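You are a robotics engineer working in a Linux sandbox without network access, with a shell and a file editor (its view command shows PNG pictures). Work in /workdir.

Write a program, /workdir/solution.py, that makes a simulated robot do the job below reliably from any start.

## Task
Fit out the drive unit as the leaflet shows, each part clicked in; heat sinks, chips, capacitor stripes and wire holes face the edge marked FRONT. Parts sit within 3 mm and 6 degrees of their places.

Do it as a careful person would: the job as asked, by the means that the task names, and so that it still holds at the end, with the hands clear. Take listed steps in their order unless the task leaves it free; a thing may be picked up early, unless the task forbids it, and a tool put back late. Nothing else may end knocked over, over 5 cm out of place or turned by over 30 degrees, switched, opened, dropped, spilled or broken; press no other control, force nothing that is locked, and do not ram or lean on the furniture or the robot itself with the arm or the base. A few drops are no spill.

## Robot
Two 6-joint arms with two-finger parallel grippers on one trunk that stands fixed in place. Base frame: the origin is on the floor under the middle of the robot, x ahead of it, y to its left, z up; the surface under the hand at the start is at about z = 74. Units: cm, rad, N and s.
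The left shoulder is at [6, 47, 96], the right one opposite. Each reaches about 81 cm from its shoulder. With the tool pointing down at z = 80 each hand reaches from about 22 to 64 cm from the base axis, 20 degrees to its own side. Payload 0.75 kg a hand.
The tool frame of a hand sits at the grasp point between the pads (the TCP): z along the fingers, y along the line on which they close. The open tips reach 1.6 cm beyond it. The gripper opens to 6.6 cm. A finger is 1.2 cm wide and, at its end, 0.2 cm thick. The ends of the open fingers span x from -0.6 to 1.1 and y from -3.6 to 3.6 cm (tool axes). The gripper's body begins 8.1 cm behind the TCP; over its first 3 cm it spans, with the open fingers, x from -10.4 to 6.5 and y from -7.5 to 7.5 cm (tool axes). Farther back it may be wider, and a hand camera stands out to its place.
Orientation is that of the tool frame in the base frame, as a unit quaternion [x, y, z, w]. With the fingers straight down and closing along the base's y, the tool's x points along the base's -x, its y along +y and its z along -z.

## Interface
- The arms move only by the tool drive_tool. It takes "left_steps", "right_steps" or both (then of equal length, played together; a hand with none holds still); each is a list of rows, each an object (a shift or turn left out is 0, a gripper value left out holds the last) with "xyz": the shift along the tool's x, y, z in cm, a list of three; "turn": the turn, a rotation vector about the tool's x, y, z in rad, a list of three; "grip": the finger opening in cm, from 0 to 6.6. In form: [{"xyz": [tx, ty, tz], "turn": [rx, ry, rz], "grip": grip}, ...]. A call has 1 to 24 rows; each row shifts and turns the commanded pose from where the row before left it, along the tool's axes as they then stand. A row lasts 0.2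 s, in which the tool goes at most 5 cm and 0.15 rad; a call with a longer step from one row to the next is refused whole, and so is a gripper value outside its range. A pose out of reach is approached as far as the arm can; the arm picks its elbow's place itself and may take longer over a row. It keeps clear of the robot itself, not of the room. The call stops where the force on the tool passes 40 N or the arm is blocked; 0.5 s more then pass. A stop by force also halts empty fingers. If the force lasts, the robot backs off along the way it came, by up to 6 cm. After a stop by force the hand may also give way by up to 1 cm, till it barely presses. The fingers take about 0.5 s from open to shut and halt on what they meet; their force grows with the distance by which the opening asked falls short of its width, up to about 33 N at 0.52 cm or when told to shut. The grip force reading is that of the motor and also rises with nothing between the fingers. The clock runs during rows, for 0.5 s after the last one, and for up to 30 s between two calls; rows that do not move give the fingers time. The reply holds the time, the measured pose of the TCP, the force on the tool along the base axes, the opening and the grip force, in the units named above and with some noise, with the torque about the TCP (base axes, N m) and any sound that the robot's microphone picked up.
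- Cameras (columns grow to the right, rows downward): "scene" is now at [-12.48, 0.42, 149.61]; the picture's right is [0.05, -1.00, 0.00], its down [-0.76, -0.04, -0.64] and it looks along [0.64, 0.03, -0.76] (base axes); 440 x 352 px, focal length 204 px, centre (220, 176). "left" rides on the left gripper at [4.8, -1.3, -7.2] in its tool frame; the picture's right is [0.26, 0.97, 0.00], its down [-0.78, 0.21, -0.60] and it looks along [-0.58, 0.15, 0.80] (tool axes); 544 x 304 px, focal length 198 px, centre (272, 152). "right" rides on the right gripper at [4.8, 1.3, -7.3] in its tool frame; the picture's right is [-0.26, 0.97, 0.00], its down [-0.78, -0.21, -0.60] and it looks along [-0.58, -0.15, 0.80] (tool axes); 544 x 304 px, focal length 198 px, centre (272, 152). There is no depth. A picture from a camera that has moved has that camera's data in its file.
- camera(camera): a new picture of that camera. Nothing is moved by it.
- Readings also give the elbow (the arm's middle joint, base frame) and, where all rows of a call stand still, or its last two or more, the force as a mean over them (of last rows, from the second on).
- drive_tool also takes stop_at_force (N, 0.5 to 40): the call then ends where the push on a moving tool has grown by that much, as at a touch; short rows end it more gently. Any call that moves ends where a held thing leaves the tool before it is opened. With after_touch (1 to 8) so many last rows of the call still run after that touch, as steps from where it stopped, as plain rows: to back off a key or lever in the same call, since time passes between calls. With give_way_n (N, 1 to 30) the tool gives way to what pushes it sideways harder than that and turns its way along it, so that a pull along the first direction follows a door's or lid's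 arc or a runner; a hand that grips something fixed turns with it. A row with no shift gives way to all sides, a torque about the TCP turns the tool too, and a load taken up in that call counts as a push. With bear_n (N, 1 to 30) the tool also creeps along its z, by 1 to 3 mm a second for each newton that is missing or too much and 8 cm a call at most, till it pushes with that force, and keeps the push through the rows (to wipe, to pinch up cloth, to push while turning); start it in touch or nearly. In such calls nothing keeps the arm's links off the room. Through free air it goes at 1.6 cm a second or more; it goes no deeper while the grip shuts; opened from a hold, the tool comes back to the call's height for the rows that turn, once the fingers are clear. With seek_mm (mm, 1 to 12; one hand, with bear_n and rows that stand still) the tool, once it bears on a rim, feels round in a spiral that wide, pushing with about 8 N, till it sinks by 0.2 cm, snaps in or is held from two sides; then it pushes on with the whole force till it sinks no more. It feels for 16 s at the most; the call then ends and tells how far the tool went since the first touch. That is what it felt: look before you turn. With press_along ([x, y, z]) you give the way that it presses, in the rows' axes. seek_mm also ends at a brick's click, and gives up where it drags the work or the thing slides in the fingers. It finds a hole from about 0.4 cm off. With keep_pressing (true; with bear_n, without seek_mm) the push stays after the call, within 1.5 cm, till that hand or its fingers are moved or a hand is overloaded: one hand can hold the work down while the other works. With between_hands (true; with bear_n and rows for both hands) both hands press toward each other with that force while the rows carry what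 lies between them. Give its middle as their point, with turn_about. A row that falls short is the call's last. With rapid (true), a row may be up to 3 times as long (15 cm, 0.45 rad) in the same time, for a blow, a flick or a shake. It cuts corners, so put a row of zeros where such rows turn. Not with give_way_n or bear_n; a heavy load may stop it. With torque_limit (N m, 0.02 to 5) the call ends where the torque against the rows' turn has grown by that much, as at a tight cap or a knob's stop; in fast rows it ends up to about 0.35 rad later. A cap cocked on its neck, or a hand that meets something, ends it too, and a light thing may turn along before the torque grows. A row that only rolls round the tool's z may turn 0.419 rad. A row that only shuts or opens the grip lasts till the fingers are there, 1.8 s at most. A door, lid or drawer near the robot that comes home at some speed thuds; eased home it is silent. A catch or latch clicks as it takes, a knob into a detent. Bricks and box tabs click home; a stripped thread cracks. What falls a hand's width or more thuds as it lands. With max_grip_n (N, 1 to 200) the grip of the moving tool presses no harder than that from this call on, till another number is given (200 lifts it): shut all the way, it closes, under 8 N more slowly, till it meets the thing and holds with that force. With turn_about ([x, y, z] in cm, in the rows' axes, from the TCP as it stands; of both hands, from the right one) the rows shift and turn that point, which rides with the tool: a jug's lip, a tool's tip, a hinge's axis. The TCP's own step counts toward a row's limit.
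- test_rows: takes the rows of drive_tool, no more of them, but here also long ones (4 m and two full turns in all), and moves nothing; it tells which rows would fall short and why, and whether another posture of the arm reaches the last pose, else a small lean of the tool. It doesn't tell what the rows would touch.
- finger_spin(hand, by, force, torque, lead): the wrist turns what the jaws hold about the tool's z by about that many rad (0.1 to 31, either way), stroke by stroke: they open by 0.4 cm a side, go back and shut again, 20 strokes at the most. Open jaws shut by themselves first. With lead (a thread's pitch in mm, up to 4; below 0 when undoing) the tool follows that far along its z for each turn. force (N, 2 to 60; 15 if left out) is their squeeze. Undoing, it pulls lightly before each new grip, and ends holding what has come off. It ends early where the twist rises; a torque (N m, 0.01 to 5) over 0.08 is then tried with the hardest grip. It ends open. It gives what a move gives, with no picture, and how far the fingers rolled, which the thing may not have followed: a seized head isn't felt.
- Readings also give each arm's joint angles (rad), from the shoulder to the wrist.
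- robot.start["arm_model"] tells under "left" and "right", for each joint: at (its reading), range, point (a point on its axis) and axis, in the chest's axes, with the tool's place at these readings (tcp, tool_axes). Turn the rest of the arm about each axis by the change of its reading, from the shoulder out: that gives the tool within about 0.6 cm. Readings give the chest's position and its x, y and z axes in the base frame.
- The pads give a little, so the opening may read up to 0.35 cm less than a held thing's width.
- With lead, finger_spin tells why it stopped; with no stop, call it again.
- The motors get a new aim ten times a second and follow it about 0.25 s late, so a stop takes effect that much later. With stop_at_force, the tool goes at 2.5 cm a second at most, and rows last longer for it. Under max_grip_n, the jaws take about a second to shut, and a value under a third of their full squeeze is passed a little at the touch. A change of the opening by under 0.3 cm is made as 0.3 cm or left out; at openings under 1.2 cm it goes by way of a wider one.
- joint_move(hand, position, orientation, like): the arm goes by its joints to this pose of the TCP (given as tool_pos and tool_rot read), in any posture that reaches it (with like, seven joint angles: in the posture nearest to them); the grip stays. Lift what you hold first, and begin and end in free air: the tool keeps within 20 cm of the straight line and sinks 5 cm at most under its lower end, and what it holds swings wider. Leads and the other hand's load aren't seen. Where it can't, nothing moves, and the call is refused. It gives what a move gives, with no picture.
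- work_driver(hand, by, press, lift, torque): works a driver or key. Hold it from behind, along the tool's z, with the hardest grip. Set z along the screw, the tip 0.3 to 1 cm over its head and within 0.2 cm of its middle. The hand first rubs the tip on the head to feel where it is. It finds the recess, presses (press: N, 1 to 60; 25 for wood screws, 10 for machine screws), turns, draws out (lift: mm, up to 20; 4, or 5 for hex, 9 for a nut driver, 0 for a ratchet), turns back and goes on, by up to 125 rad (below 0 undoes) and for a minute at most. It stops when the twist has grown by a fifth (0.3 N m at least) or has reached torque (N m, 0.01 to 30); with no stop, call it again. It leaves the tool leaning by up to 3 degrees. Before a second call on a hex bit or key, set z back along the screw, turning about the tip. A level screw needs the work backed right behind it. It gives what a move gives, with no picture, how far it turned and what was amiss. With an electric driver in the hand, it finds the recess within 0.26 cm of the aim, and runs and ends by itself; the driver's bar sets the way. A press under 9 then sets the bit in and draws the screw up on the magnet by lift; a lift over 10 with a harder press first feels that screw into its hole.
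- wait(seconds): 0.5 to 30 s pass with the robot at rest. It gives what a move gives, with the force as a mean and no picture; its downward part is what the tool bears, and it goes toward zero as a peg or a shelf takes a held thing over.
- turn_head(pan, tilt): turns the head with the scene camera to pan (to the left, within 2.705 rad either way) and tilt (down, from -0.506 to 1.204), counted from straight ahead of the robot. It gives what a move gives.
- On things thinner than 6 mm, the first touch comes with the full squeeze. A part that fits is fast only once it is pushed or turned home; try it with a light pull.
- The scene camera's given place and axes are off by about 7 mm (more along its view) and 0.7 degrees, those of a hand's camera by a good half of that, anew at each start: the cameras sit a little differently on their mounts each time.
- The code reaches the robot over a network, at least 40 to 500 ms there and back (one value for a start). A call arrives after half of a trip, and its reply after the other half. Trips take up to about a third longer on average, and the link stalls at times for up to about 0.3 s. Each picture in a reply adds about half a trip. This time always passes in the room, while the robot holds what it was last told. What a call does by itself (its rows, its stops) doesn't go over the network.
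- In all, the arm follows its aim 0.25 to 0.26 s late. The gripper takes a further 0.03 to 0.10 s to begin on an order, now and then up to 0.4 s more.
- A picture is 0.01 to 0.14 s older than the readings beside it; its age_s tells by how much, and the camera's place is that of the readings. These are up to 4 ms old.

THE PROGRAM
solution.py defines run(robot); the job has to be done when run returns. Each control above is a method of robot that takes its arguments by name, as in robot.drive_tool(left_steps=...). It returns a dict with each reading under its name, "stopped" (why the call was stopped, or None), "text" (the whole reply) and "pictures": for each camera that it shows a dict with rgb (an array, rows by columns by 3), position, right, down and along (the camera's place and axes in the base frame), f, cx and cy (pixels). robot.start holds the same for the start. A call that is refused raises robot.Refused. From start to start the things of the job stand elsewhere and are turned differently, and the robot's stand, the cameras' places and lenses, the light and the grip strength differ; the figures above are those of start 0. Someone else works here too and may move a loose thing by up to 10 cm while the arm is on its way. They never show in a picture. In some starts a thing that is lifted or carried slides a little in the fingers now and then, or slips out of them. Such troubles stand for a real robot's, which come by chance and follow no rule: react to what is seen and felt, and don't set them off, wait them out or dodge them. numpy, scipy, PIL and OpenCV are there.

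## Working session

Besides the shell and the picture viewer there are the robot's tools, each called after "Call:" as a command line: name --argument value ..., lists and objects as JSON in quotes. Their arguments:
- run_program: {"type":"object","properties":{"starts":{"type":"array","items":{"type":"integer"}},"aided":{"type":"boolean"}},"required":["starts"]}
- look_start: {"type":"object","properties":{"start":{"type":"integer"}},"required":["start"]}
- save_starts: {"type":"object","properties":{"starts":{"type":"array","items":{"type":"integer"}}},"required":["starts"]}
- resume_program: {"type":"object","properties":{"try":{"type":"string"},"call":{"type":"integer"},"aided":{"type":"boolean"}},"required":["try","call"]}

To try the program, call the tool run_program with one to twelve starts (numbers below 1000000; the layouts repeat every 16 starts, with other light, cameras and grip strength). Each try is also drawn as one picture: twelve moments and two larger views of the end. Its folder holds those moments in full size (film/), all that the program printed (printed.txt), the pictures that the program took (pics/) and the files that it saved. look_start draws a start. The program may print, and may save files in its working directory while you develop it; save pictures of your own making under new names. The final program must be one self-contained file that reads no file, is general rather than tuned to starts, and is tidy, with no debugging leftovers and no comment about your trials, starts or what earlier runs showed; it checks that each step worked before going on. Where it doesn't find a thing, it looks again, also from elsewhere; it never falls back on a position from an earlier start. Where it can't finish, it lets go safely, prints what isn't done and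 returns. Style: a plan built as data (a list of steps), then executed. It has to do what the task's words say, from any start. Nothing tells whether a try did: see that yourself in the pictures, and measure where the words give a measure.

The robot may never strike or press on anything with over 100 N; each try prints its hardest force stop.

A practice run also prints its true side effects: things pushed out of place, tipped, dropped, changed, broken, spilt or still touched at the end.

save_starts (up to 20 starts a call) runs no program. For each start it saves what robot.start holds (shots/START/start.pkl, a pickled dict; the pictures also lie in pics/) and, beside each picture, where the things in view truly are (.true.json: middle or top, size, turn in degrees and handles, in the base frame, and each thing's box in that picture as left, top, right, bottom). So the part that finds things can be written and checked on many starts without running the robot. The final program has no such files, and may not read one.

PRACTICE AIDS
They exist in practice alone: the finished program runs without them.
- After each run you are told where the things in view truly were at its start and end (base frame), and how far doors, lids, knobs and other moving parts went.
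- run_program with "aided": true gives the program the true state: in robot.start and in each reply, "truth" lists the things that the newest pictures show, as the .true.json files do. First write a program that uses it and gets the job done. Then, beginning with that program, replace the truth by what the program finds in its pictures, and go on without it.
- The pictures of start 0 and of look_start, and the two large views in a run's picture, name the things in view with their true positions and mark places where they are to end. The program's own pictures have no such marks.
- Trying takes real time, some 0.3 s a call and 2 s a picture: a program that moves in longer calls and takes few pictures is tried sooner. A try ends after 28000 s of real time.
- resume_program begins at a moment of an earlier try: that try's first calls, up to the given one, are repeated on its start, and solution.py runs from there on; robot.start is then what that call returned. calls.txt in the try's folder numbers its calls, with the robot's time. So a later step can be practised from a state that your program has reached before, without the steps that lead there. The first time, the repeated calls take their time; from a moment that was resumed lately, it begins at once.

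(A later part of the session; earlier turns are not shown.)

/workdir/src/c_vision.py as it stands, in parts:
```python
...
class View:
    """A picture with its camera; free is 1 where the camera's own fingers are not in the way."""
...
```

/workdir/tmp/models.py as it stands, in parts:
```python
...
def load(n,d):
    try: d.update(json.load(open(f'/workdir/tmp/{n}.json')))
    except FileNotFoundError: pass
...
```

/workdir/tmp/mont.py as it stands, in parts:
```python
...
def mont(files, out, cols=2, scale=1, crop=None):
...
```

```bash
cd /workdir && cat src/e_room.py src/f_body.py src/g_eyes.py
```

```text
# ---------------------------------------------------------------- keeping clear

Box = namedtuple('Box', 'pose half')


def box_of(pose, low, high):
    low, high = np.asarray(low, float), np.asarray(high, float)
    return Box(pose @ pose_of((low + high) / 2), (high - low) / 2)


def distances(box, points):
    """How far points lie outside a box; inside, below 0."""
    beyond = np.abs((points - box.pose[:3, 3]) @ box.pose[:3, :3]) - box.half
    return norm(np.maximum(beyond, 0), axis=-1) + np.minimum(beyond.max(-1), 0)


def clearance(boxes, balls, far=3.0):
    """The least gap, up to far, between the boxes and each set of balls (x, y, z, radius)."""
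    flat = balls.reshape(-1, 4)
    gaps = np.full(len(flat), far)
    low, high = (np.ascontiguousarray((flat[:, :3] + sign * (flat[:, 3:] + far)).T) for sign in (-1, 1))
    for box in boxes:
        middle, extent = box.pose[:3, 3:], (np.abs(box.pose[:3, :3]) @ box.half)[:, None]
        near = np.flatnonzero(((low < middle + extent) & (high > middle - extent)).all(0))
        gaps[near] = np.minimum(gaps[near], distances(box, flat[near, :3]) - flat[near, 3])
    return gaps.reshape(balls.shape[:-1]).min(-1, initial=far)


def gap_between(balls, others):
    """The least gap between each set of balls and one other set."""
    return (cdist(balls.reshape(-1, 4)[:, :3], others[:, :3]) - others[:, 3] - balls.reshape(-1, 4)[:, 3:]).reshape(
        balls.shape[:-2] + (-1,)).min(-1)


def placed(poses, balls):
    middles = balls[..., :3] @ np.swapaxes(poses[..., :3, :3], -1, -2) + poses[..., None, :3, 3]
    return np.concatenate([middles, np.broadcast_to(balls[..., 3:], middles.shape[:-1] + (1,))], -1)


@lru_cache(None)
def hand_balls(side, gap):
    """Balls that cover the gripper, with a margin round its body but none at the fingertips."""
    balls = [(x, 0, z, 3.9) for x in (-8.3, -4.5) for z in (-11.2, -13.5)]
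    balls += [(0, y, -10.4, 3.4) for y in (-5.6, -2.8, 0, 2.8, 5.6)]
    balls += [(5.2, -1.4 * side, -8.6, 2.1), (3.5, -0.8 * side, -11.5, 2.8), (0, 0, -14, 4.2), (0, 0, -17, 4.2)]
    for finger in (1, -1):
        loops = finger_loops(gap, finger)
        loops = [loops[0] + (loops[1] - loops[0]) * t for t in (0, 0.25, 0.5, 0.75, 1, 1.3)] + loops[2:10:2]
        for loop in loops:
            points = np.vstack([loop, (loop[0] + loop[1]) / 2, (loop[2] + loop[3]) / 2])
            balls += list(np.c_[points, 0.05 * (1.6 - points[:, 2])])
    return np.array(balls)


def part_balls(shape):
    grid = np.array(list(itertools.product(*np.linspace(shape.low, shape.high, 3).T)))
    return np.c_[grid, np.zeros(len(grid))]


def link_balls(arm, joints):
    elbow, wrist, _ = arm.links(joints)
    middles = [arm.shoulder + (elbow - arm.shoulder) * t for t in (0.6, 0.8)]
    middles = np.stack(middles + [elbow + (wrist - elbow) * t for t in np.linspace(0, 1, 7)], -2)
    return np.concatenate([middles, np.full(middles.shape[:-1] + (1,), 5.5)], -1)


def arm_balls(arm, joints, gap):
    """Balls that cover an arm, its gripper and what it holds."""
    balls = hand_balls(arm.side, round(gap, 1))
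    if arm.part:
        balls = np.vstack([balls, placed(arm.hold, part_balls(arm.part.shape))])
    return np.concatenate([placed(pose_of(arm.errors[6:9]) @ arm.links(joints)[2], balls), link_balls(arm, joints)], -2)


class Part:
    """A loose part; sure is set once a hand camera has seen it from near."""

    def __init__(self, name, pose, sure=False):
        self.name, self.pose, self.sure = name, pose, sure

    @property
    def kind(self):
        return KINDS[self.name]

    @property
    def shape(self):
        return self.kind.shape

    @property
    def middle(self):
        return carry(self.pose, self.shape.middle)

    def box(self):
        if self.sure:
            return box_of(self.pose, self.shape.low, self.shape.high)
        reach = max(self.shape.high[:2]) + 0.7
        return box_of(pose_of((*self.middle[:2], TABLE)), (-reach, -reach, 0), (reach, reach, 2 * (self.middle[2] - TABLE)))


class Room:
    """What is known about the things on the bench."""

    def __init__(self):
        self.board = self.tray = self.leaflet = None
        self.parts, self.filled = [], ()

    def boxes(self, without=None):
        boxes = [box_of(np.eye(4), (-50, -150, 0), (150, 150, TABLE)), box_of(np.eye(4), (-40, -70, 80), (17, 70, 84.5))]
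        boxes += [part.box() for part in self.parts if part is not without]
        if self.leaflet is not None:
            boxes.append(self.leaflet)
        if self.tray is not None:
            boxes += [box_of(self.tray, (-x, -10.8, 0), (x, 10.8, z)) for x, z in ((10.8, 1.3), (12.1, 0.45))]
        if self.board is not None:
            boxes.append(box_of(self.board, (-14, -9.7, 0), (14, 9.7, PCB + 0.1)))
            for step in PLAN:
                kind, seat = KINDS[step.part], self.board @ seat_of(step)
                x, y = np.array(kind.socket.outer) / 2
                boxes.append(box_of(seat, (-x, -y, -0.2), (x, y, kind.socket.top - FLOOR)))
                if step in self.filled and step is not without:
                    boxes.append(box_of(seat, kind.shape.low, kind.shape.high))
        return boxes


# ---------------------------------------------------------------- moving


class Setback(Exception):
    """Something did not go as meant; the step is taken up again from what is seen then."""


def eased(length):
    """Fractions of a way that is this many full rows long, starting and ending gently."""
    for count in itertools.count(1):
        speeds = np.minimum(np.minimum(np.arange(1, count + 1), np.arange(count, 0, -1)) / 3, 1)
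        if speeds.sum() >= length:
            return np.cumsum(speeds) / speeds.sum()


class Body:
    """The two arms and their moves."""

    def __init__(self, robot, room):
        self.robot, self.room = robot, room
        self.arms = [Arm(name, robot.start) for name in ('left', 'right')]
        self.chance = np.random.default_rng(0)

    def other(self, arm):
        return self.arms[arm is self.arms[0]]

    def note(self, reply):
        for arm in self.arms:
            arm.note(reply)
        return reply

    def drive(self, arm, aims, grip=None, **options):
        """Plays commanded poses, one to a row."""
        for first in range(0, len(aims), 24):
            poses = [arm.aim, *aims[first:first + 24]]
            steps = [step_between(a, b).tolist() for a, b in zip(poses, poses[1:])]
            rows = [dict(xyz=step[:3], turn=step[3:]) for step in steps]
            if grip is not None and first == 0:
                rows[0]['grip'] = float(grip)
            reply = self.note(self.robot.drive_tool(**{f'{arm.name}_steps': rows}, **options))
            arm.aim = poses[-1]
            for change in np.diff(arm.angles(np.array(poses)), axis=0):
                arm.strain = np.clip(arm.strain + change, -arm.play, arm.play)
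            if reply['stopped']:
                arm.aim, arm.strain = arm.reading, np.zeros(6)
                if not options:
                    raise Setback(reply['stopped'])
                break
        return reply

    def grip(self, arm, gap, rows=1):
        return self.drive(arm, [arm.aim] * rows, gap)

    def line(self, start, end, speed):
        step = step_between(start, end)
        return [stepped(start, step * t) for t in eased(max(norm(step[:3]) / speed, norm(step[3:]) / 0.1))]

    def swing(self, arm, way):
        """Commanded poses along a way through joint angles."""
        aims = []
        for a, b in zip(way, way[1:]):
            samples = arm.counted(np.linspace(a, b, 9))
            length = 8 * max(max(d / 4.6, r / 0.142) for d, r in map(apart, samples, samples[1:]))
            aims += list(arm.counted(a + eased(length)[:, None] * (b - a)))
        return aims

    def room_for(self, arm, joints, gap, boxes):
        """The least gap between the arm at each set of joint angles and everything else."""
        other, balls = self.other(arm), arm_balls(arm, joints, gap)
        others = arm_balls(other, other.joints, other.gap)
        return np.minimum(clearance(boxes, balls), gap_between(balls, others))

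    def way_to(self, arm, start, goal, gap):
        """Joint angles to pass through so that the arm stays clear."""
        boxes = self.room.boxes()
        ends = np.minimum(self.room_for(arm, np.array([start, goal]), gap, boxes), 2.8)

        def shortfall(way):
            joints = np.vstack([np.linspace(a, b, 2 + int(np.abs(b - a) @ (30, 30, 20, 10, 10, 5))) for a, b in zip(way, way[1:])])
            places = arm.links(joints)[2][:, :3, 3]
            wanted = np.minimum(ends + 0.25 * cdist(places, places[[0, -1]]) - 0.3, 2.8).min(1)
            return (wanted - self.room_for(arm, joints, gap, boxes)).max()

        def raised(joints, by, fold):
            return np.clip(joints + (0, -by - fold, 1.6 * fold, 0, by - 0.6 * fold, 0), LOWEST, HIGHEST)

        ways = [[start, goal]]
        for by, fold in ((0.1, 0), (0.1, 0.2), (0.22, 0), (0.22, 0.35), (0.35, 0.6)):
            a, b = raised(start, by, fold), raised(goal, by, fold)
            ways += [[start, b, goal], [start, a, goal], [start, a, b, goal]]
        for _ in range(25):
            a, b = (raised(j + self.chance.normal(0, 0.2, 6), *self.chance.uniform(0, 0.4, 2)) for j in (start, goal))
            ways.append([start, a, b, goal])
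        tried = []
        for way in ways:
            tried.append(shortfall(way))
            if tried[-1] <= 0:
                break
        if min(tried) > 1.5:
            raise Setback(f'no clear way for the {arm.name} arm')
        return ways[np.argmin(tried)]

    def travel(self, arm, pose, grip=None):
        """Goes through free air to a pose, roughly."""
        start, goal = arm.angles(arm.aim) + arm.errors[:6], arm.joints_for(pose)
        if slack(goal) < -0.1:
            raise Setback(f'out of reach for the {arm.name} arm')
        way = self.way_to(arm, start, goal, arm.gap if grip is None else grip)
        self.drive(arm, self.swing(arm, way), grip)

    def glide(self, arm, pose, speed=1.5, grip=None):
        """Goes straight to a pose, commanding each soft joint as far ahead as it will trail."""
        poses = [arm.reading] + self.line(arm.reading, arm.counted(arm.joints_for(pose)), speed)
        joints = arm.angles(np.array(poses))
        lead, strain, aims = arm.angles(arm.aim) - joints[0] - arm.strain, arm.strain, []
        for before, after in zip(joints, joints[1:]):
            change = after - before
            strain = np.clip(strain + np.where(np.abs(change) > 0.001, 12 * change, 0), -arm.play, arm.play)
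            aims += [before + lead + strain] * (not aims) + [after + lead + strain]
        return self.drive(arm, list(arm.links(np.array(aims))[2]), grip)

    def feel_play(self, arm):
        """Measures how far shoulder and elbow trail their command, by a small move up and down."""
        joints, trails = arm.angles(arm.aim), []
        for share in (1, 0):
            goal = arm.links(joints - share * np.array([0, 0.08, 0.05, 0, -0.13, 0]))[2]
            self.drive(arm, self.line(arm.aim, goal, 1.5))
            trails.append(arm.angles(arm.aim) - arm.angles(arm.reading))
        arm.play[1:3] = np.clip(0.4 * (trails[1] - trails[0])[1:3], 0.003, 0.025)

    def viewpoint(self, arm, place, distance=10.0, unlike=()):
        """A clear pose from which the arm's camera sees a place, not along the given lines of sight; or None."""
        away = place - arm.shoulder
        tilts, spins = (a.ravel() * DEG for a in np.meshgrid(np.arange(-15, 76, 15), np.arange(0, 360, 20)))
        rots = rot_z(np.arctan2(away[1], away[0])) @ turns(1, -tilts) @ turns(2, spins) @ DOWN
        poses = poses_of(place - rots @ (0.9 - 0.08 * distance, 0, distance), rots)
        joints = arm.joints_for(poses)
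        costs = 3 * tilts ** 2 + 0.4 * np.abs(joints - arm.joints).max(1)
        sights = place - (poses @ arm.mount)[:, :3, 3]
        for sight in unlike:
            costs += 25 * (sights @ sight / norm(sights, axis=1) / norm(sight) - 0.88).clip(0)
        boxes = self.room.boxes()
        for i in np.argsort(costs):
            if slack(joints[i]) > 0 and self.room_for(arm, joints[i], arm.gap, boxes) > 2.4:
                return poses[i]
        return None

    def park(self, arm, grip=None):
        pose = pose_of((33, 46 * arm.side, 97), DOWN)
        if apart(arm.pose, pose)[0] > 5:
            self.travel(arm, pose, grip)


# ---------------------------------------------------------------- looking

# How far a hand's true pose strays from its calibrated one.
STRAY = np.diag(np.repeat((0.06, 0.25 * DEG), 3) ** 2)


class Eyes:
    """Takes pictures, and learns the place of the board and the errors of the arms from them."""

    def __init__(self, body):
        self.body, self.robot, self.room = body, body.robot, body.room
        self.state = np.zeros(33)
        self.doubt = np.diag(np.r_[ARM_SPREADS, ARM_SPREADS, 0, 0, 0] ** 2)

    def view(self, arm):
        view = View(self.robot.camera(camera=arm.name)['pictures'][arm.name])
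        view.arm, view.reading = arm, arm.reading
        return self.set_up(view)

    def set_up(self, view):
        arm = view.arm
        view.pose = arm.truly(view.reading) @ arm.mount
        view.free = 1 - grow(arm.fingers(view), 2)
        return view

    def adopt(self, state):
        self.state = state
        self.body.arms[0].errors, self.body.arms[1].errors = state[:15], state[15:30]
        self.room.board = pose_of((*state[30:32], TABLE), rot_z(state[32]))

    def put_board(self, pose):
        self.adopt(np.r_[self.state[:30], pose[:2, 3], np.arctan2(pose[1, 0], pose[0, 0])])
        self.doubt[30:] = self.doubt[:, 30:] = 0
        self.doubt[30:, 30:] = np.diag((1.5, 1.5, 0.04)) ** 2

    def board_from(self, view, state):
        errors = state[:15] if view.arm.side > 0 else state[15:30]
        return inverse(view.arm.truly(view.reading, errors) @ view.arm.mount) @ pose_of((*state[30:32], TABLE), rot_z(state[32]))

    def linearised(self, view, state):
        pose = self.board_from(view, state)
        slopes = np.array([step_between(pose, self.board_from(view, state + d)) for d in 1e-4 * np.eye(33)]).T / 1e-4
        lever = adjoint(inverse(view.arm.mount @ pose))
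        return pose, slopes, slopes @ self.doubt @ slopes.T + lever @ STRAY @ lever.T

    def sight_board(self, view, cover=None):
        """The board's pose as this view has it, or None; what is learnt goes into the calibration."""
        shape = board_shape(self.room.filled)
        self.doubt[30:, 30:] += np.diag((0.02, 0.02, 0.001)) ** 2
        expected, slopes, doubt = self.linearised(view, self.state)
        prior, pose = np.linalg.inv(doubt), expected
        if np.trace(doubt[:3, :3]) > 0.2:
            pose = slide(view, shape, pose, 4, 45, (-0.06, 0, 0.06), cover)[1]
        fit = Fit(view, shape, pose, (4, 4, 2, 2, 1, 1), prior, expected, cover)
        view.board_fit = fit
        miss = step_between(expected, fit.pose)
        if fit.match < 0.45 or miss @ prior @ miss > 60:
            return None
        state = self.state
        for _ in range(2):
            expected, slopes, doubt = self.linearised(view, state)
            miss = step_between(expected, fit.pose) + slopes @ (state - self.state)
            state = self.state + self.doubt @ slopes.T @ np.linalg.solve(doubt, miss)
        noise = np.linalg.inv(fit.info + 1e-3 * np.eye(6))
        self.doubt -= self.doubt @ slopes.T @ np.linalg.solve(doubt + noise, slopes @ self.doubt)
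        self.adopt(state)
        view.pose = view.arm.truly(view.reading) @ view.arm.mount
        return view.pose @ fit.pose
```

```bash
cd /workdir && cat tmp/mk.sh tmp/dev.py tmp/exp1.py tmp/exp2.py tmp/lay.py tmp/t1.py; ls runs
```

```text
cd /workdir; cat src/[a-y]_*.py tmp/dev.py "$@" > solution.py; python3 -m py_compile solution.py
import pickle,time,os
np.set_printoptions(precision=2,suppress=True,linewidth=200)
class Rec:
    def __init__(s,robot):
        s.r=robot;s.start=robot.start;s.Refused=robot.Refused;s.f=open('rec.pkl','wb');s.n=0;s.last=robot.start;s.seen=list(robot.start.get('truth',[]))
        pickle.dump(('start',{},robot.start),s.f);s.t=0
    def __getattr__(s,name):
        def call(**k):
            r=getattr(s.r,name)(**k);s.n+=1;pickle.dump((name,k,r),s.f);s.f.flush()
            if 'time' in r:s.last=r;s.t=r['time']
            if 'truth' in r:s.truth=r['truth']
            x=[l for l in r.get('text','').split('\n') if l and not l.startswith(('time','left_','right_','chest','head','left joints','right joints','stops so'))]
            if x and name!='camera':LOG('   <<',x)
            return r
        return call
LOGF=None
def LOG(*a):
    global LOGF
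    if LOGF is None:LOGF=open('log.txt','w')
    print('%d %.0f'%(REC.n,REC.t),*[round(float(x),2) if isinstance(x,(float,np.floating)) else x for x in a],file=LOGF,flush=True)
def dstep(a,b):
    s=step_between(a,b);s[3:]/=DEG;return s
def overlay(view,shape,pose,S=2,im=None,col=(255,0,255)):
    if im is None: im=cv2.resize((255*(view.rgb/255.)**.75).astype('uint8'),None,fx=S,fy=S,interpolation=cv2.INTER_CUBIC)
    ids=np.r_[0,shape.patch+1][draw(carry(pose,shape.quads),view.f*S,view.cx*S,view.cy*S,view.width*S,view.height*S)[0]]
    e=(ids!=np.roll(ids,1,0))|(ids!=np.roll(ids,1,1)); im[e]=im[e]*.5+np.array(col)*.5
    return im
def SAVE(name,im):
    os.makedirs('dbg',exist_ok=True);cv2.imwrite(f'dbg/{REC.n:04d}_{name}.jpg',im[...,::-1],[1,88])
def tname(n):
    for a,b in(('two',2),('three',3),('four',4),('five',5)):n=n.replace(a,str(b))
    return n
def tru(name,p):
    c=[t for t in REC.truth if tname(t['name'])==name]
    if not c:return None
    return min(c,key=lambda t:norm(np.array(t['centre'])-p))
def show(t): return None if t is None else (t['centre'],t['yaw'],t['tilt'],t['foot_top_z'])
def settle(B,arm,pose,point=TIP,tol=.05,n=6,ztol=.12):
    for i in range(n):
        e=carry(pose,point)-carry(arm.pose,point);r=dstep(arm.pose,pose)[3:]
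        LOG('  settle',e,r,'lag',arm.aim[:3,3]-arm.reading[:3,3],REC.last[arm.name+'_contact_force'])
        if norm(e[:2])<tol and abs(e[2])<ztol and norm(r)<1:break
        B.glide(arm,pose,1.)
def inhand(E,arm,tag):
    v=E.view(arm);T=inverse(arm.mount)@arm.hold;pr=belief(arm.hold[:3,:3],(.3,.15,.3),(.08,.1,.05))
    F=Fit(v,arm.part.shape,T,(2,2,1,1),pr);h=arm.mount@F.pose
    LOG(' inhand',tag,F.match,'change(part axes)',dstep(arm.hold,h),'sd',np.sqrt(np.diag(np.linalg.inv(F.info+pr)))/[1,1,1,DEG,DEG,DEG],'gap',arm.gap,REC.last[arm.name+'_grip_force']);arm.hold=h
    v.im=overlay(v,arm.part.shape,F.pose);return v
ZC=dict(card=1.3,relay=1.1,capacitor=1.4,choke=.7,fuse=.9,block=.8)
def one(B,E,R,step,mode):
    kind=KINDS[step.part];S=kind.shape;best=(1e9,)
    for part in [p for p in R.parts if p.name==step.part and p.up]:
        boxes=R.boxes(part)
        for arm in B.arms:
            for yaw in ((0,180) if kind.sort=='card' else (0,90,180,270)):
                for lean in range(-45,46,15):
                    G=rot_z(yaw*DEG)@rot_y(lean*DEG)@DOWN;c=np.array([0,S.middle[1],S.high[2]-ZC[kind.sort]])
                    G=pose_of(c+G[:,2]*.5-G@TIP,G);w=(S.high-S.low)[int(yaw%180==0)]
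                    for k in range(kind.turns):
                        seat=seat_of(step)@pose_of(rot=rot_z(2*np.pi*k/kind.turns))
                        P=np.array([part.pose@G,part.pose@G@pose_of((0,0,-4)),shifted(part.pose@G,7*Z),R.board@seat@G,shifted(R.board@seat@G,5*Z)])
                        if slack(arm.joints_for(P)).min()<0 or clearance(boxes,placed(P,hand_balls(arm.side,round(min(6.6,w+1.4),1)))).min()<.1:continue
                        cost=abs(lean)+w
                        if cost<best[0]:best=(cost,part,arm,G,w,seat,yaw,lean)
    if len(best)==1:LOG('no route',step);return
    _,part,arm,G,w,seat,yaw,lean=best;LOG('STEP',step,arm.name,yaw,lean,w,mode)
    o=B.other(arm)
    if apart(o.pose,park(o))[0]>4:B.travel(o,park(o))
    B.travel(arm,part.pose@G@pose_of((0,0,-5)),min(6.6,w+2.5))
    v=E.view(arm);T=inverse(v.pose)@part.pose;cover=None
    if kind.sort=='card':cover=carry(inverse(v.pose)@R.tray,oblong(0,0,(21,21),1.3)[None])
    F=Fit(v,S,slide(v,S,T,2,16)[1],(2,2,1,1),belief(part.pose[:3,:3],(.5,.5,.15),(.01,.03 if cover is not None else .01,.1)),T);SAVE('pre',overlay(v,S,F.pose))
    LOG(' seen',F.match,dstep(part.pose,v.pose@F.pose));part.pose=v.pose@F.pose
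    B.glide(arm,part.pose@G@pose_of((0,0,-1)),grip=min(6.6,w+1.4));settle(B,arm,part.pose@G,tol=.1)
    B.grip(arm,0);arm.part=part;R.parts.remove(part);arm.hold=inverse(arm.pose)@part.pose
    LOG(' gripped',arm.gap,dstep(inverse(G),arm.hold))
    B.glide(arm,shifted(arm.pose,7*Z));SAVE('lift',inhand(E,arm,'lift').im)
    rim=kind.socket.top-FLOOR
    B.travel(arm,shifted(R.board@seat@inverse(arm.hold),(rim+4)*Z))
    board=R.board
    for hgt in(1.2,.5,None):
        v=inhand(E,arm,hgt);b=E.sight_board(v,carry(inverse(arm.mount)@arm.hold,S.quads))
        if b is not None:board=b
        SAVE('hover',overlay(v,board_shape(R.filled),v.board_fit.pose,im=v.im,col=(255,255,0)))
        LOG(' board',v.board_fit.match,b is not None,'local-global at seat',dstep(R.board@seat,board@seat),'part in seat',dstep(board@seat,arm.pose@arm.hold),show(tru(step.part,arm.pose[:3,3])))
        if hgt is None:break
        goal=shifted(board@seat@inverse(arm.hold),(rim+hgt)*Z)
        settle(B,arm,goal,arm.hold[:3,3],n=1 if hgt>1 else 7,ztol=.25)
    down=(-arm.pose[2,:3]).tolist()
    def rep(tag):LOG(' ',tag,dstep(board@seat,arm.pose@arm.hold),REC.last[arm.name+'_contact_force'],'lag?',arm.aim[:3,3]-arm.reading[:3,3])
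    if mode=='seek':
        B.drive(arm,[arm.aim]*2,bear_n=25,seek_mm=3,press_along=down);rep('seek')
    elif mode=='bear':
        B.drive(arm,[arm.aim]*15,bear_n=25,press_along=down);rep('bear')
    else:
        try:
            for i in range(14):
                r=B.drive(arm,[shifted(arm.aim,-.2*Z*k) for k in(1,2)]);rep('plain')
                if 'click' in r['text']:break
        except Setback as e:rep('stop')
    B.drive(arm,[arm.aim]*2);rep('after')
    SAVE('in',inhand(E,arm,'in').im);rep('vis');LOG('  truth',show(tru(step.part,arm.pose[:3,3])),show(tru('drive unit',0)))
    if mode!='plain':arm.aim=arm.reading
    else:B.drive(arm,B.line(arm.aim,arm.reading,1.5))
    B.grip(arm,min(6.6,w+1.));rep('open');arm.part=None
    B.drive(arm,B.line(arm.aim,shifted(arm.aim@pose_of((0,0,-3)),3*Z),1.5));LOG('  lag after',arm.aim[:3,3]-arm.reading[:3,3])
    SAVE('end',E.view(arm).rgb);LOG('  truth',show(tru(step.part,arm.pose[:3,3])),show(tru('drive unit',0)),'seat',(R.board@seat)[:3,3])
    R.filled+=(step,)
def park(arm): return pose_of((30,40*arm.side,96),DOWN)
def setup(robot):
    global REC
    REC=robot=Rec(robot);R=Room();B=Body(robot,R);E=Eyes(B);th=list(robot.seen)
    b=[t for t in th if t['name']=='drive unit'][0];E.put_board(pose_of((*b['centre'][:2],74),rot_z(b['yaw']*DEG)));E.doubt[30:,30:]=np.diag([.05,.05,.005])**2
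    c=[t for t in th if t['name']=='control card'][0]['centre'];R.tray=pose_of((c[0]-3.3,c[1]+3,74),rot_z(-90*DEG))
    R.leaflet=box_of(pose_of((c[0]+20,-5,74),rot_y(20*DEG)),(0,-24,0),(3,24,32))
    for t in th:
        if t['name']!='drive unit':
            n=tname(t['name']);Q=rot_z(t['yaw']*DEG);m=KINDS[n].shape.middle*(0,0,1);p=Part(n,pose_of(t['centre']-Q@m,Q),True);p.up=t['tilt']<5
            if not any(norm(p.middle-q.middle)<1 for q in R.parts):R.parts.append(p)
    for arm in B.arms:B.travel(arm,park(arm))
    for arm in B.arms:
        V=[E.view(arm)];d=R.board[:3,3]-arm.shoulder;a=np.arctan2(d[1],d[0]);r=min(norm(d[:2]),56)
        for spin,dr,z,tilt in((0,0,92,10),(70,-3,86,0),(-70,-2,87,15)):
            B.travel(arm,pose_of((*(arm.shoulder+rot_z(a)@X*(r+dr))[:2],z),rot_z(a)@rot_y(-tilt*DEG)@rot_z(spin*DEG)@DOWN));V.append(E.view(arm))
        m=arm.mount;arm.find_mount(V);LOG(arm.name,'mount',arm.mount[:3,3]-m[:3,3],dstep(m,arm.mount)[3:])
        for v in V[1:]:
            E.set_up(v);b=E.sight_board(v);LOG(' cal',v.board_fit.match,b is not None,arm.errors[:6]/DEG,arm.errors[6:12]);im=overlay(v,board_shape(),v.board_fit.pose)
            f=cv2.resize(arm.fingers(v),None,fx=2,fy=2);im[(f>.3)&(f<.8)]=(0,255,255);SAVE('cal%d'%V.index(v),im)
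        B.travel(arm,park(arm))
    return B,E,R
def run(robot):
    B,E,R=setup(robot);k=int(robot.start['pictures']['scene']['f']*10)
    for i,step in enumerate(PLAN):
        if KINDS[step.part].sort=='fuse':continue
        try:one(B,E,R,step,('seek','bear','plain')[(i+k)%3])
        except Setback as e:
            LOG('SETBACK',e)
            for arm in B.arms:
                B.grip(arm,4);arm.part=None
                if arm.pose[2,3]<88:B.drive(arm,B.line(arm.aim,shifted(arm.aim,6*Z),1.5))
def tru(name,p):
    c=[t for t in REC.truth if tname(t['name'])==name]
    if not c:return None
    return min(c,key=lambda t:norm(np.array(t['centre'])-p))
def show(t): return None if t is None else (t['centre'],t['yaw'],t['tilt'],t['foot_top_z'])
def settle(B,arm,pose,point=TIP,tol=.05,n=6,ztol=.12):
    for i in range(n):
        e=carry(pose,point)-carry(arm.pose,point);r=dstep(arm.pose,pose)[3:]
        LOG('  settle',e,r,'lag',arm.aim[:3,3]-arm.reading[:3,3],REC.last[arm.name+'_contact_force'])
        if norm(e[:2])<tol and abs(e[2])<ztol and norm(r)<1:break
        B.glide(arm,pose,1.)
def inhand(E,arm,tag):
    v=E.view(arm);T=inverse(arm.mount)@arm.hold;pr=belief(arm.hold[:3,:3],(.3,.15,.3),(.08,.1,.05))
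    F=Fit(v,arm.part.shape,T,(2,2,1,1),pr);h=arm.mount@F.pose
    LOG(' inhand',tag,F.match,'change(part axes)',dstep(arm.hold,h),'sd',np.sqrt(np.diag(np.linalg.inv(F.info+pr)))/[1,1,1,DEG,DEG,DEG],'gap',arm.gap,REC.last[arm.name+'_grip_force']);arm.hold=h
    v.im=overlay(v,arm.part.shape,F.pose);return v
ZC=dict(card=1.3,relay=1.1,capacitor=1.4,choke=.7,fuse=.9,block=.8)
def one(B,E,R,step,mode):
    kind=KINDS[step.part];S=kind.shape;best=(1e9,)
    for part in [p for p in R.parts if p.name==step.part and p.up]:
        boxes=R.boxes(part)
        for arm in B.arms:
            for yaw in ((0,180) if kind.sort=='card' else (0,90,180,270)):
                for lean in range(-45,46,15):
                    G=rot_z(yaw*DEG)@rot_y(lean*DEG)@DOWN;c=np.array([0,S.middle[1],S.high[2]-ZC[kind.sort]])
                    G=pose_of(c+G[:,2]*.5-G@TIP,G);w=(S.high-S.low)[int(yaw%180==0)]
                    for k in range(kind.turns):
                        seat=seat_of(step)@pose_of(rot=rot_z(2*np.pi*k/kind.turns))
                        P=np.array([part.pose@G,part.pose@G@pose_of((0,0,-4)),shifted(part.pose@G,7*Z),R.board@seat@G,shifted(R.board@seat@G,5*Z)])
                        if slack(arm.joints_for(P)).min()<0 or clearance(boxes,placed(P,hand_balls(arm.side,round(min(6.6,w+1.4),1)))).min()<.1:continue
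                        cost=abs(lean)+w
                        if cost<best[0]:best=(cost,part,arm,G,w,seat,yaw,lean)
    if len(best)==1:LOG('no route',step);return
    _,part,arm,G,w,seat,yaw,lean=best;LOG('STEP',step,arm.name,yaw,lean,w,mode)
    o=B.other(arm)
    if apart(o.pose,park(o))[0]>4:B.travel(o,park(o))
    B.travel(arm,part.pose@G@pose_of((0,0,-5)),min(6.6,w+2.5))
    v=E.view(arm);T=inverse(v.pose)@part.pose;cover=None
    if kind.sort=='card':cover=carry(inverse(v.pose)@R.tray,oblong(0,0,(21,21),1.3)[None])
    F=Fit(v,S,slide(v,S,T,2,16)[1],(2,2,1,1),belief(part.pose[:3,:3],(.5,.5,.15),(.01,.03 if cover is not None else .01,.1)),T);SAVE('pre',overlay(v,S,F.pose))
    LOG(' seen',F.match,dstep(part.pose,v.pose@F.pose));part.pose=v.pose@F.pose
    B.glide(arm,part.pose@G@pose_of((0,0,-1)),grip=min(6.6,w+1.4));settle(B,arm,part.pose@G,tol=.1)
    B.grip(arm,0);arm.part=part;R.parts.remove(part);arm.hold=inverse(arm.pose)@part.pose
    LOG(' gripped',arm.gap,dstep(inverse(G),arm.hold))
    B.glide(arm,shifted(arm.pose,7*Z));SAVE('lift',inhand(E,arm,'lift').im)
    rim=kind.socket.top-FLOOR
    B.travel(arm,shifted(R.board@seat@inverse(arm.hold),(rim+4)*Z))
    board=R.board
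    for hgt in(1.2,.5,None):
        v=inhand(E,arm,hgt);b=E.sight_board(v,carry(inverse(arm.mount)@arm.hold,S.quads))
        if b is not None:board=b
        SAVE('hover',overlay(v,board_shape(R.filled),v.board_fit.pose,im=v.im,col=(255,255,0)))
        LOG(' board',v.board_fit.match,b is not None,'local-global at seat',dstep(R.board@seat,board@seat),'part in seat',dstep(board@seat,arm.pose@arm.hold),show(tru(step.part,arm.pose[:3,3])))
        if hgt is None:break
        goal=shifted(board@seat@inverse(arm.hold),(rim+hgt)*Z)
        settle(B,arm,goal,arm.hold[:3,3],n=1 if hgt>1 else 7,ztol=.25)
    down=(-arm.pose[2,:3]).tolist()
    def rep(tag):LOG(' ',tag,dstep(board@seat,arm.pose@arm.hold),REC.last[arm.name+'_contact_force'],'lag?',arm.aim[:3,3]-arm.reading[:3,3])
    if mode=='seek':
        B.drive(arm,[arm.aim]*2,bear_n=25,seek_mm=3,press_along=down);rep('seek')
    elif mode=='bear':
        B.drive(arm,[arm.aim]*15,bear_n=25,press_along=down);rep('bear')
    else:
        try:
            for i in range(14):
                r=B.drive(arm,[shifted(arm.aim,-.2*Z*k) for k in(1,2)]);rep('plain')
                if 'click' in r['text']:break
        except Setback as e:rep('stop')
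    B.drive(arm,[arm.aim]*2);rep('after')
    SAVE('in',inhand(E,arm,'in').im);rep('vis');LOG('  truth',show(tru(step.part,arm.pose[:3,3])),show(tru('drive unit',0)))
    if mode!='plain':arm.aim=arm.reading
    else:B.drive(arm,B.line(arm.aim,arm.reading,1.5))
    B.grip(arm,min(6.6,w+1.));rep('open');arm.part=None
    B.drive(arm,B.line(arm.aim,shifted(arm.aim@pose_of((0,0,-3)),3*Z),1.5));LOG('  lag after',arm.aim[:3,3]-arm.reading[:3,3])
    SAVE('end',E.view(arm).rgb);LOG('  truth',show(tru(step.part,arm.pose[:3,3])),show(tru('drive unit',0)),'seat',(R.board@seat)[:3,3])
    R.filled+=(step,)
def park(arm): return pose_of((30,40*arm.side,96),DOWN)
def setup(robot):
    global REC
    REC=robot=Rec(robot);R=Room();B=Body(robot,R);E=Eyes(B);th=list(robot.seen)
    b=[t for t in th if t['name']=='drive unit'][0];E.put_board(pose_of((*b['centre'][:2],74),rot_z(b['yaw']*DEG)));E.doubt[30:,30:]=np.diag([.05,.05,.005])**2
    c=[t for t in th if t['name']=='control card'][0]['centre'];R.tray=pose_of((c[0]-3.3,c[1]+3,74),rot_z(-90*DEG))
    R.leaflet=box_of(pose_of((c[0]+20,-5,74),rot_y(20*DEG)),(0,-24,0),(3,24,32))
    for t in th:
        if t['name']!='drive unit':
            n=tname(t['name']);Q=rot_z(t['yaw']*DEG);m=KINDS[n].shape.middle*(0,0,1);p=Part(n,pose_of(t['centre']-Q@m,Q),True);p.up=t['tilt']<5
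            if not any(norm(p.middle-q.middle)<1 for q in R.parts):R.parts.append(p)
    for arm in B.arms:B.park(arm)
    VIEWS.append(View(robot.camera(camera='scene')['pictures']['scene']));VIEWS[0].truth=robot.truth
    for arm in B.arms:
        V=[E.view(arm)];d=R.board[:3,3]-arm.shoulder;a=np.arctan2(d[1],d[0]);r=min(norm(d[:2]),56)
        for spin,dr,z,tilt in((0,0,92,10),(70,-3,86,0),(-70,-2,87,15)):
            B.travel(arm,pose_of((*(arm.shoulder+rot_z(a)@X*(r+dr))[:2],z),rot_z(a)@rot_y(-tilt*DEG)@rot_z(spin*DEG)@DOWN));V.append(E.view(arm))
        m=arm.mount;arm.find_mount(V);LOG(arm.name,'mount',arm.mount[:3,3]-m[:3,3],dstep(m,arm.mount)[3:])
        for v in V[1:]:
            E.set_up(v);b=E.sight_board(v);LOG(' cal',v.board_fit.match,b is not None,arm.errors[:6]/DEG,arm.errors[6:12]);im=overlay(v,board_shape(),v.board_fit.pose)
            f=cv2.resize(arm.fingers(v),None,fx=2,fy=2);im[(f>.3)&(f<.8)]=(0,255,255);SAVE('cal%d'%V.index(v),im)
        B.feel_play(arm);LOG('play',arm.play*1e3);B.park(arm)
    return B,E,R

VIEWS=[]
def run(robot):
    B,E,R=setup(robot)
    for arm in B.arms:
        done=[];k=0
        while True:
            todo=[p for p in R.parts if p not in done and (p.middle[1]>0)==(arm.side>0)]
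            if not todo:break
            p=min(todo,key=lambda p:norm(p.middle-arm.pose[:3,3]));done.append(p)
            T=B.viewpoint(arm,p.middle,(10,12,14)[k%3]);k+=1
            if T is None:print('no view',p.name,p.middle);continue
            try:B.travel(arm,T)
            except Setback as e:print(e);continue
            v=E.view(arm);v.truth=REC.truth;VIEWS.append(v)
            for t in REC.truth:
                if t['name']!='drive unit':
                    n=tname(t['name']);Q=rot_z(t['yaw']*DEG);q=Part(n,pose_of(t['centre']-Q@(KINDS[n].shape.middle*(0,0,1)),Q),True)
                    if not any(norm(q.middle-o.middle)<1 for o in R.parts):R.parts.append(q)
            if k%3==2:
                LOG('approach');d=(T[:3,2]-Z);T=shifted(T,5*d/norm(d))
                if slack(arm.joints_for(T))>0 and B.room_for(arm,arm.joints_for(T),6.6,R.boxes())>1.5:
                    settle(B,arm,T,tol=.07,n=5,ztol=.1);v=E.view(arm);v.truth=REC.truth;VIEWS.append(v)
        B.park(arm)
    pickle.dump(dict(board=R.board,tray=R.tray,views=[dict({k:x for k,x in v.__dict__.items() if k not in('arm','free')},free=v.free>.5,hand=getattr(getattr(v,'arm',None),'name',None)) for v in VIEWS]),open('survey.pkl','wb'))
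import json,glob
def layout(s):
    d=[]
    for f in sorted(glob.glob(f'/workdir/shots/{s}/pics/*.true.json')):
        for t in json.load(open(f))['things']:
            if not any(t['name']==u['name'] and t['centre']==u['centre'] for u in d): d.append(t)
    return d
if __name__=='__main__':
  for s in range(16):
    d=layout(s)
    sh=lambda n:n.replace(' terminal block','').replace('capacitor','cap').replace('drive unit','B').replace('power card','pc').replace('control card','cc').replace(' fuse','F')
    print(s,len(d),'; '.join(f"{sh(t['name'])} {t['centre'][0]:.0f},{t['centre'][1]:.0f} {t['yaw']:.0f}"+(f" T{t['tilt']} z{t['foot_top_z'][1]-74:.1f}" if t['tilt']>3 else '') for t in sorted(d,key=lambda t:t['name']) if t['name']!='power card'))
exec(open('/workdir/tmp/models.py').read());exec(open('/workdir/src/b_things.py').read())
# ortho views of the tray from the scene / hand cameras
ims=[]
for r in('006_start7','006_start13'):
    L=pickle.load(open(f'runs/{r}/log.pkl','rb'))
    for l in L:
        if l['tag'] in('x',) or (l['tag']=='finger' and l['cam']=='left'): print(r,l['tag'],l['cam'],l['last'][l['cam']+'_tool_pos'])
from lay import layout
for s in (5,11,9,15):
    st=pickle.load(open(f'shots/{s}/start.pkl','rb'));c=[t for t in layout(s) if t['name']=='control card'][0]['centre'];b=[t for t in layout(s) if t['name']=='drive unit'][0]
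    v=View(st['pictures']['scene']);B=pose_of((*b['centre'][:2],74),rot_z(b['yaw']*DEG));S=board_shape()
    T=slide(v,S,inverse(v.pose)@B,1,8)[1];F=Fit(v,S,T,(1,1,1),belief(B[:3,:3],2,.015));print(F.match,apart(v.pose,B@inverse(F.pose)));v.pose=B@inverse(F.pose)
    g=np.stack(np.meshgrid(np.arange(13,-21,-.1),np.arange(20,-14,-.1),indexing='ij'),-1)+c[:2]
    uv=v.pixels(carry(inverse(v.pose),np.dstack([g,np.full(g.shape[:2],75.3)]))).astype('f')-.5
    im=cv2.remap(v.rgb,uv,None,cv2.INTER_CUBIC);im=(255*(im/255)**.6).astype('uint8');im[30::50,::3]=255;im[::3,::50]=255;ims.append(im)
mont(ims,'tmp/a.png',4,1.2)
002_start0
003_start0
004_start7
005_start1
005_start12
005_start15
005_start5
006_start13
006_start7
007_start23
007_start7
008_start7
009_start15
009_start7
010_start100
010_start101
010_start102
010_start105
010_start107
010_start108
010_start109
010_start110
010_start111
010_start96
010_start98
010_start99
```

View /workdir/start0/pics/000_scene.png

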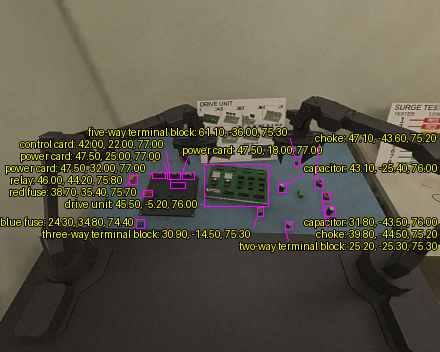

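```bash
cd /workdir && cat tmp/mont.py && cat > tmp/lib.py <<'E'
import sys,glob,pickle,time,json,os
sys.path.insert(0,'/workdir/tmp')
for _f in sorted(glob.glob('/workdir/src/[a-z]_*.py')): exec(compile(open(_f).read(),_f,'exec'))
exec(open('/workdir/tmp/dev.py').read())
from mont import mont
from lay import layout
def survey(s):
    d=pickle.load(open(f'/workdir/runs/010_start{s}/survey.pkl','rb'));V=[]
    for x in d['views']:
        v=View.__new__(View);v.__dict__.update(x);v.free=v.free.astype('f');V.append(v)
    return d['board'],d['tray'],V
SUR=(96,98,99,101,102,107,108,109,110,111)
E
cat > tmp/t2.py <<'E'
exec(open('/workdir/tmp/lib.py').read())
ims=[survey(s)[2][0].rgb[70:280] for s in SUR[:6]]
mont(ims,'tmp/a.png',2,2)
E
python3 tmp/t2.py
```

```text
import sys
from PIL import Image
def mont(files, out, cols=2, scale=1, crop=None):
    ims=[Image.open(f).convert('RGB') if isinstance(f,str) else Image.fromarray(f) for f in files]
    if crop: ims=[i.crop(crop) for i in ims]
    ims=[i.resize((int(i.width*scale),int(i.height*scale)),Image.BICUBIC) for i in ims]
    w=max(i.width for i in ims);h=max(i.height for i in ims)
    rows=(len(ims)+cols-1)//cols
    M=Image.new('RGB',(w*cols,h*rows))
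    for k,i in enumerate(ims): M.paste(i,(k%cols*w,k//cols*h))
    M.save(out)
```

View /workdir/tmp/a.png

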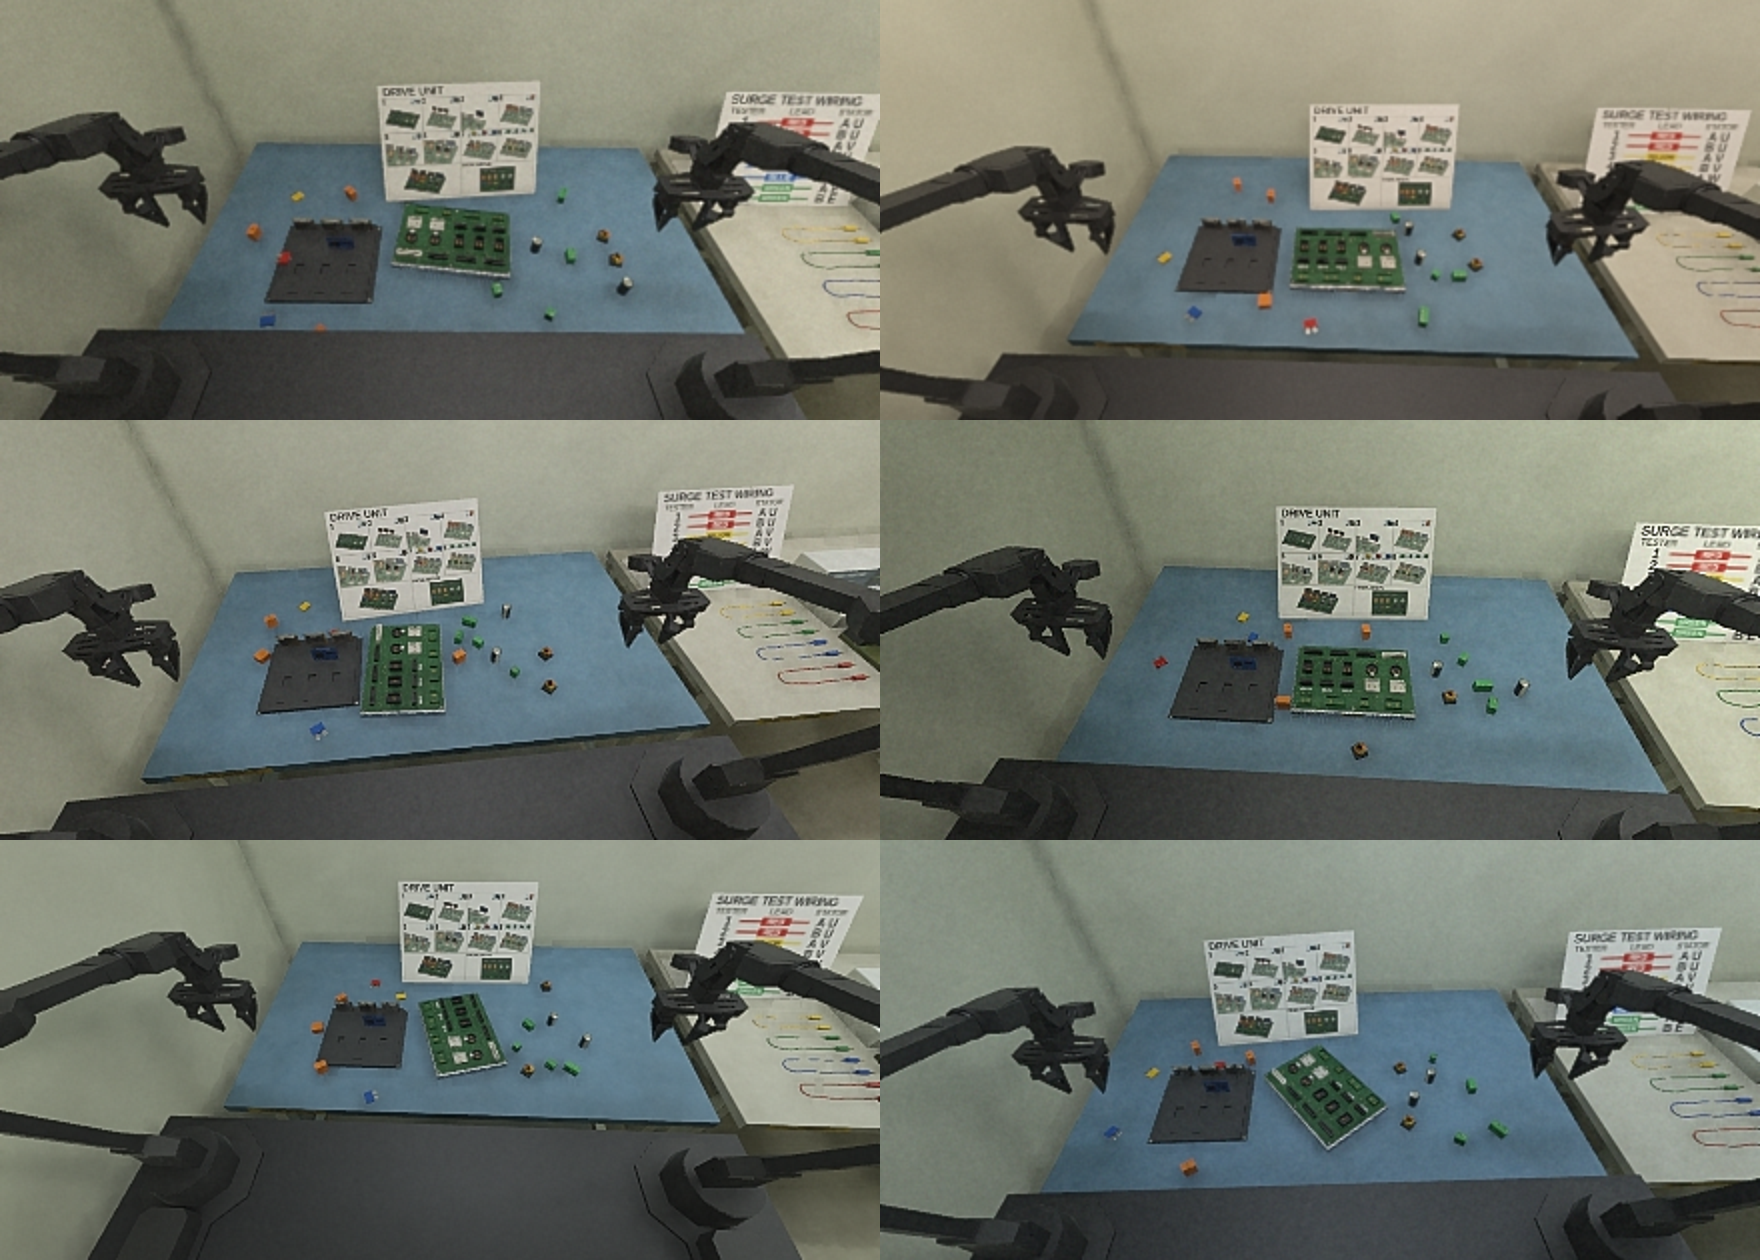

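```bash
cd /workdir && cat > tmp/t2.py <<'E'
exec(open('/workdir/tmp/lib.py').read())
V=survey(101)[2];print(len(V))
ims=[v.rgb for v in V[1:]][::2][:12]
mont(ims,'tmp/a.png',3,1.1)
for s in SUR:
    b,t,V=survey(s);print(s,len(V),[(x['yaw'],x['tilt'],x['foot_top_z']) for x in V[0].truth if 'card' in x['name']])
print(V[3].truth[0])
E
python3 tmp/t2.py
```

```text
25
96 22 [(-90.0, 2, [74.4, 79.6]), (-90.0, 2, [74.4, 79.6]), (-90.0, 2, [74.4, 79.6]), (-90.0, 1, [74.4, 79.6])]
98 24 [(-90.0, 2, [74.4, 79.6]), (-90.0, 2, [74.4, 79.6]), (-90.0, 2, [74.4, 79.6]), (-90.0, 1, [74.4, 79.6])]
99 25 [(-90.0, 2, [74.4, 79.6]), (-90.0, 2, [74.4, 79.6]), (-90.0, 2, [74.4, 79.6]), (-90.0, 1, [74.4, 79.6])]
101 25 [(-90.0, 2, [74.4, 79.6]), (-90.0, 2, [74.4, 79.6]), (-90.0, 2, [74.4, 79.6]), (-90.0, 1, [74.4, 79.6])]
102 25 [(-90.0, 2, [74.4, 79.6]), (-90.0, 2, [74.4, 79.6]), (-90.0, 2, [74.4, 79.6]), (-90.0, 1, [74.4, 79.6])]
107 24 [(-90.0, 2, [74.4, 79.6]), (-90.0, 2, [74.4, 79.6]), (-90.0, 2, [74.4, 79.6]), (-90.0, 1, [74.4, 79.6])]
108 21 [(-90.0, 2, [74.4, 79.6]), (-90.0, 2, [74.4, 79.6]), (-90.0, 2, [74.4, 79.6]), (-90.0, 1, [74.4, 79.6])]
109 21 [(-90.0, 2, [74.4, 79.6]), (-90.0, 2, [74.4, 79.6]), (-90.0, 2, [74.4, 79.6]), (-90.0, 1, [74.4, 79.6])]
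110 23 [(-90.0, 2, [74.4, 79.6]), (-90.0, 2, [74.4, 79.6]), (-90.0, 2, [74.4, 79.6]), (-90.0, 1, [74.4, 79.6])]
111 19 [(-90.0, 2, [74.4, 79.6]), (-90.0, 2, [74.4, 79.6]), (-90.0, 2, [74.4, 79.6]), (-90.0, 1, [74.4, 79.6])]
{'name': 'drive unit', 'centre': [39.0, -5.0, 76.0], 'size': [28.0, 19.4, 3.9], 'yaw': -90.0, 'tilt': 0, 'foot_top_z': [74.0, 77.9]}
```

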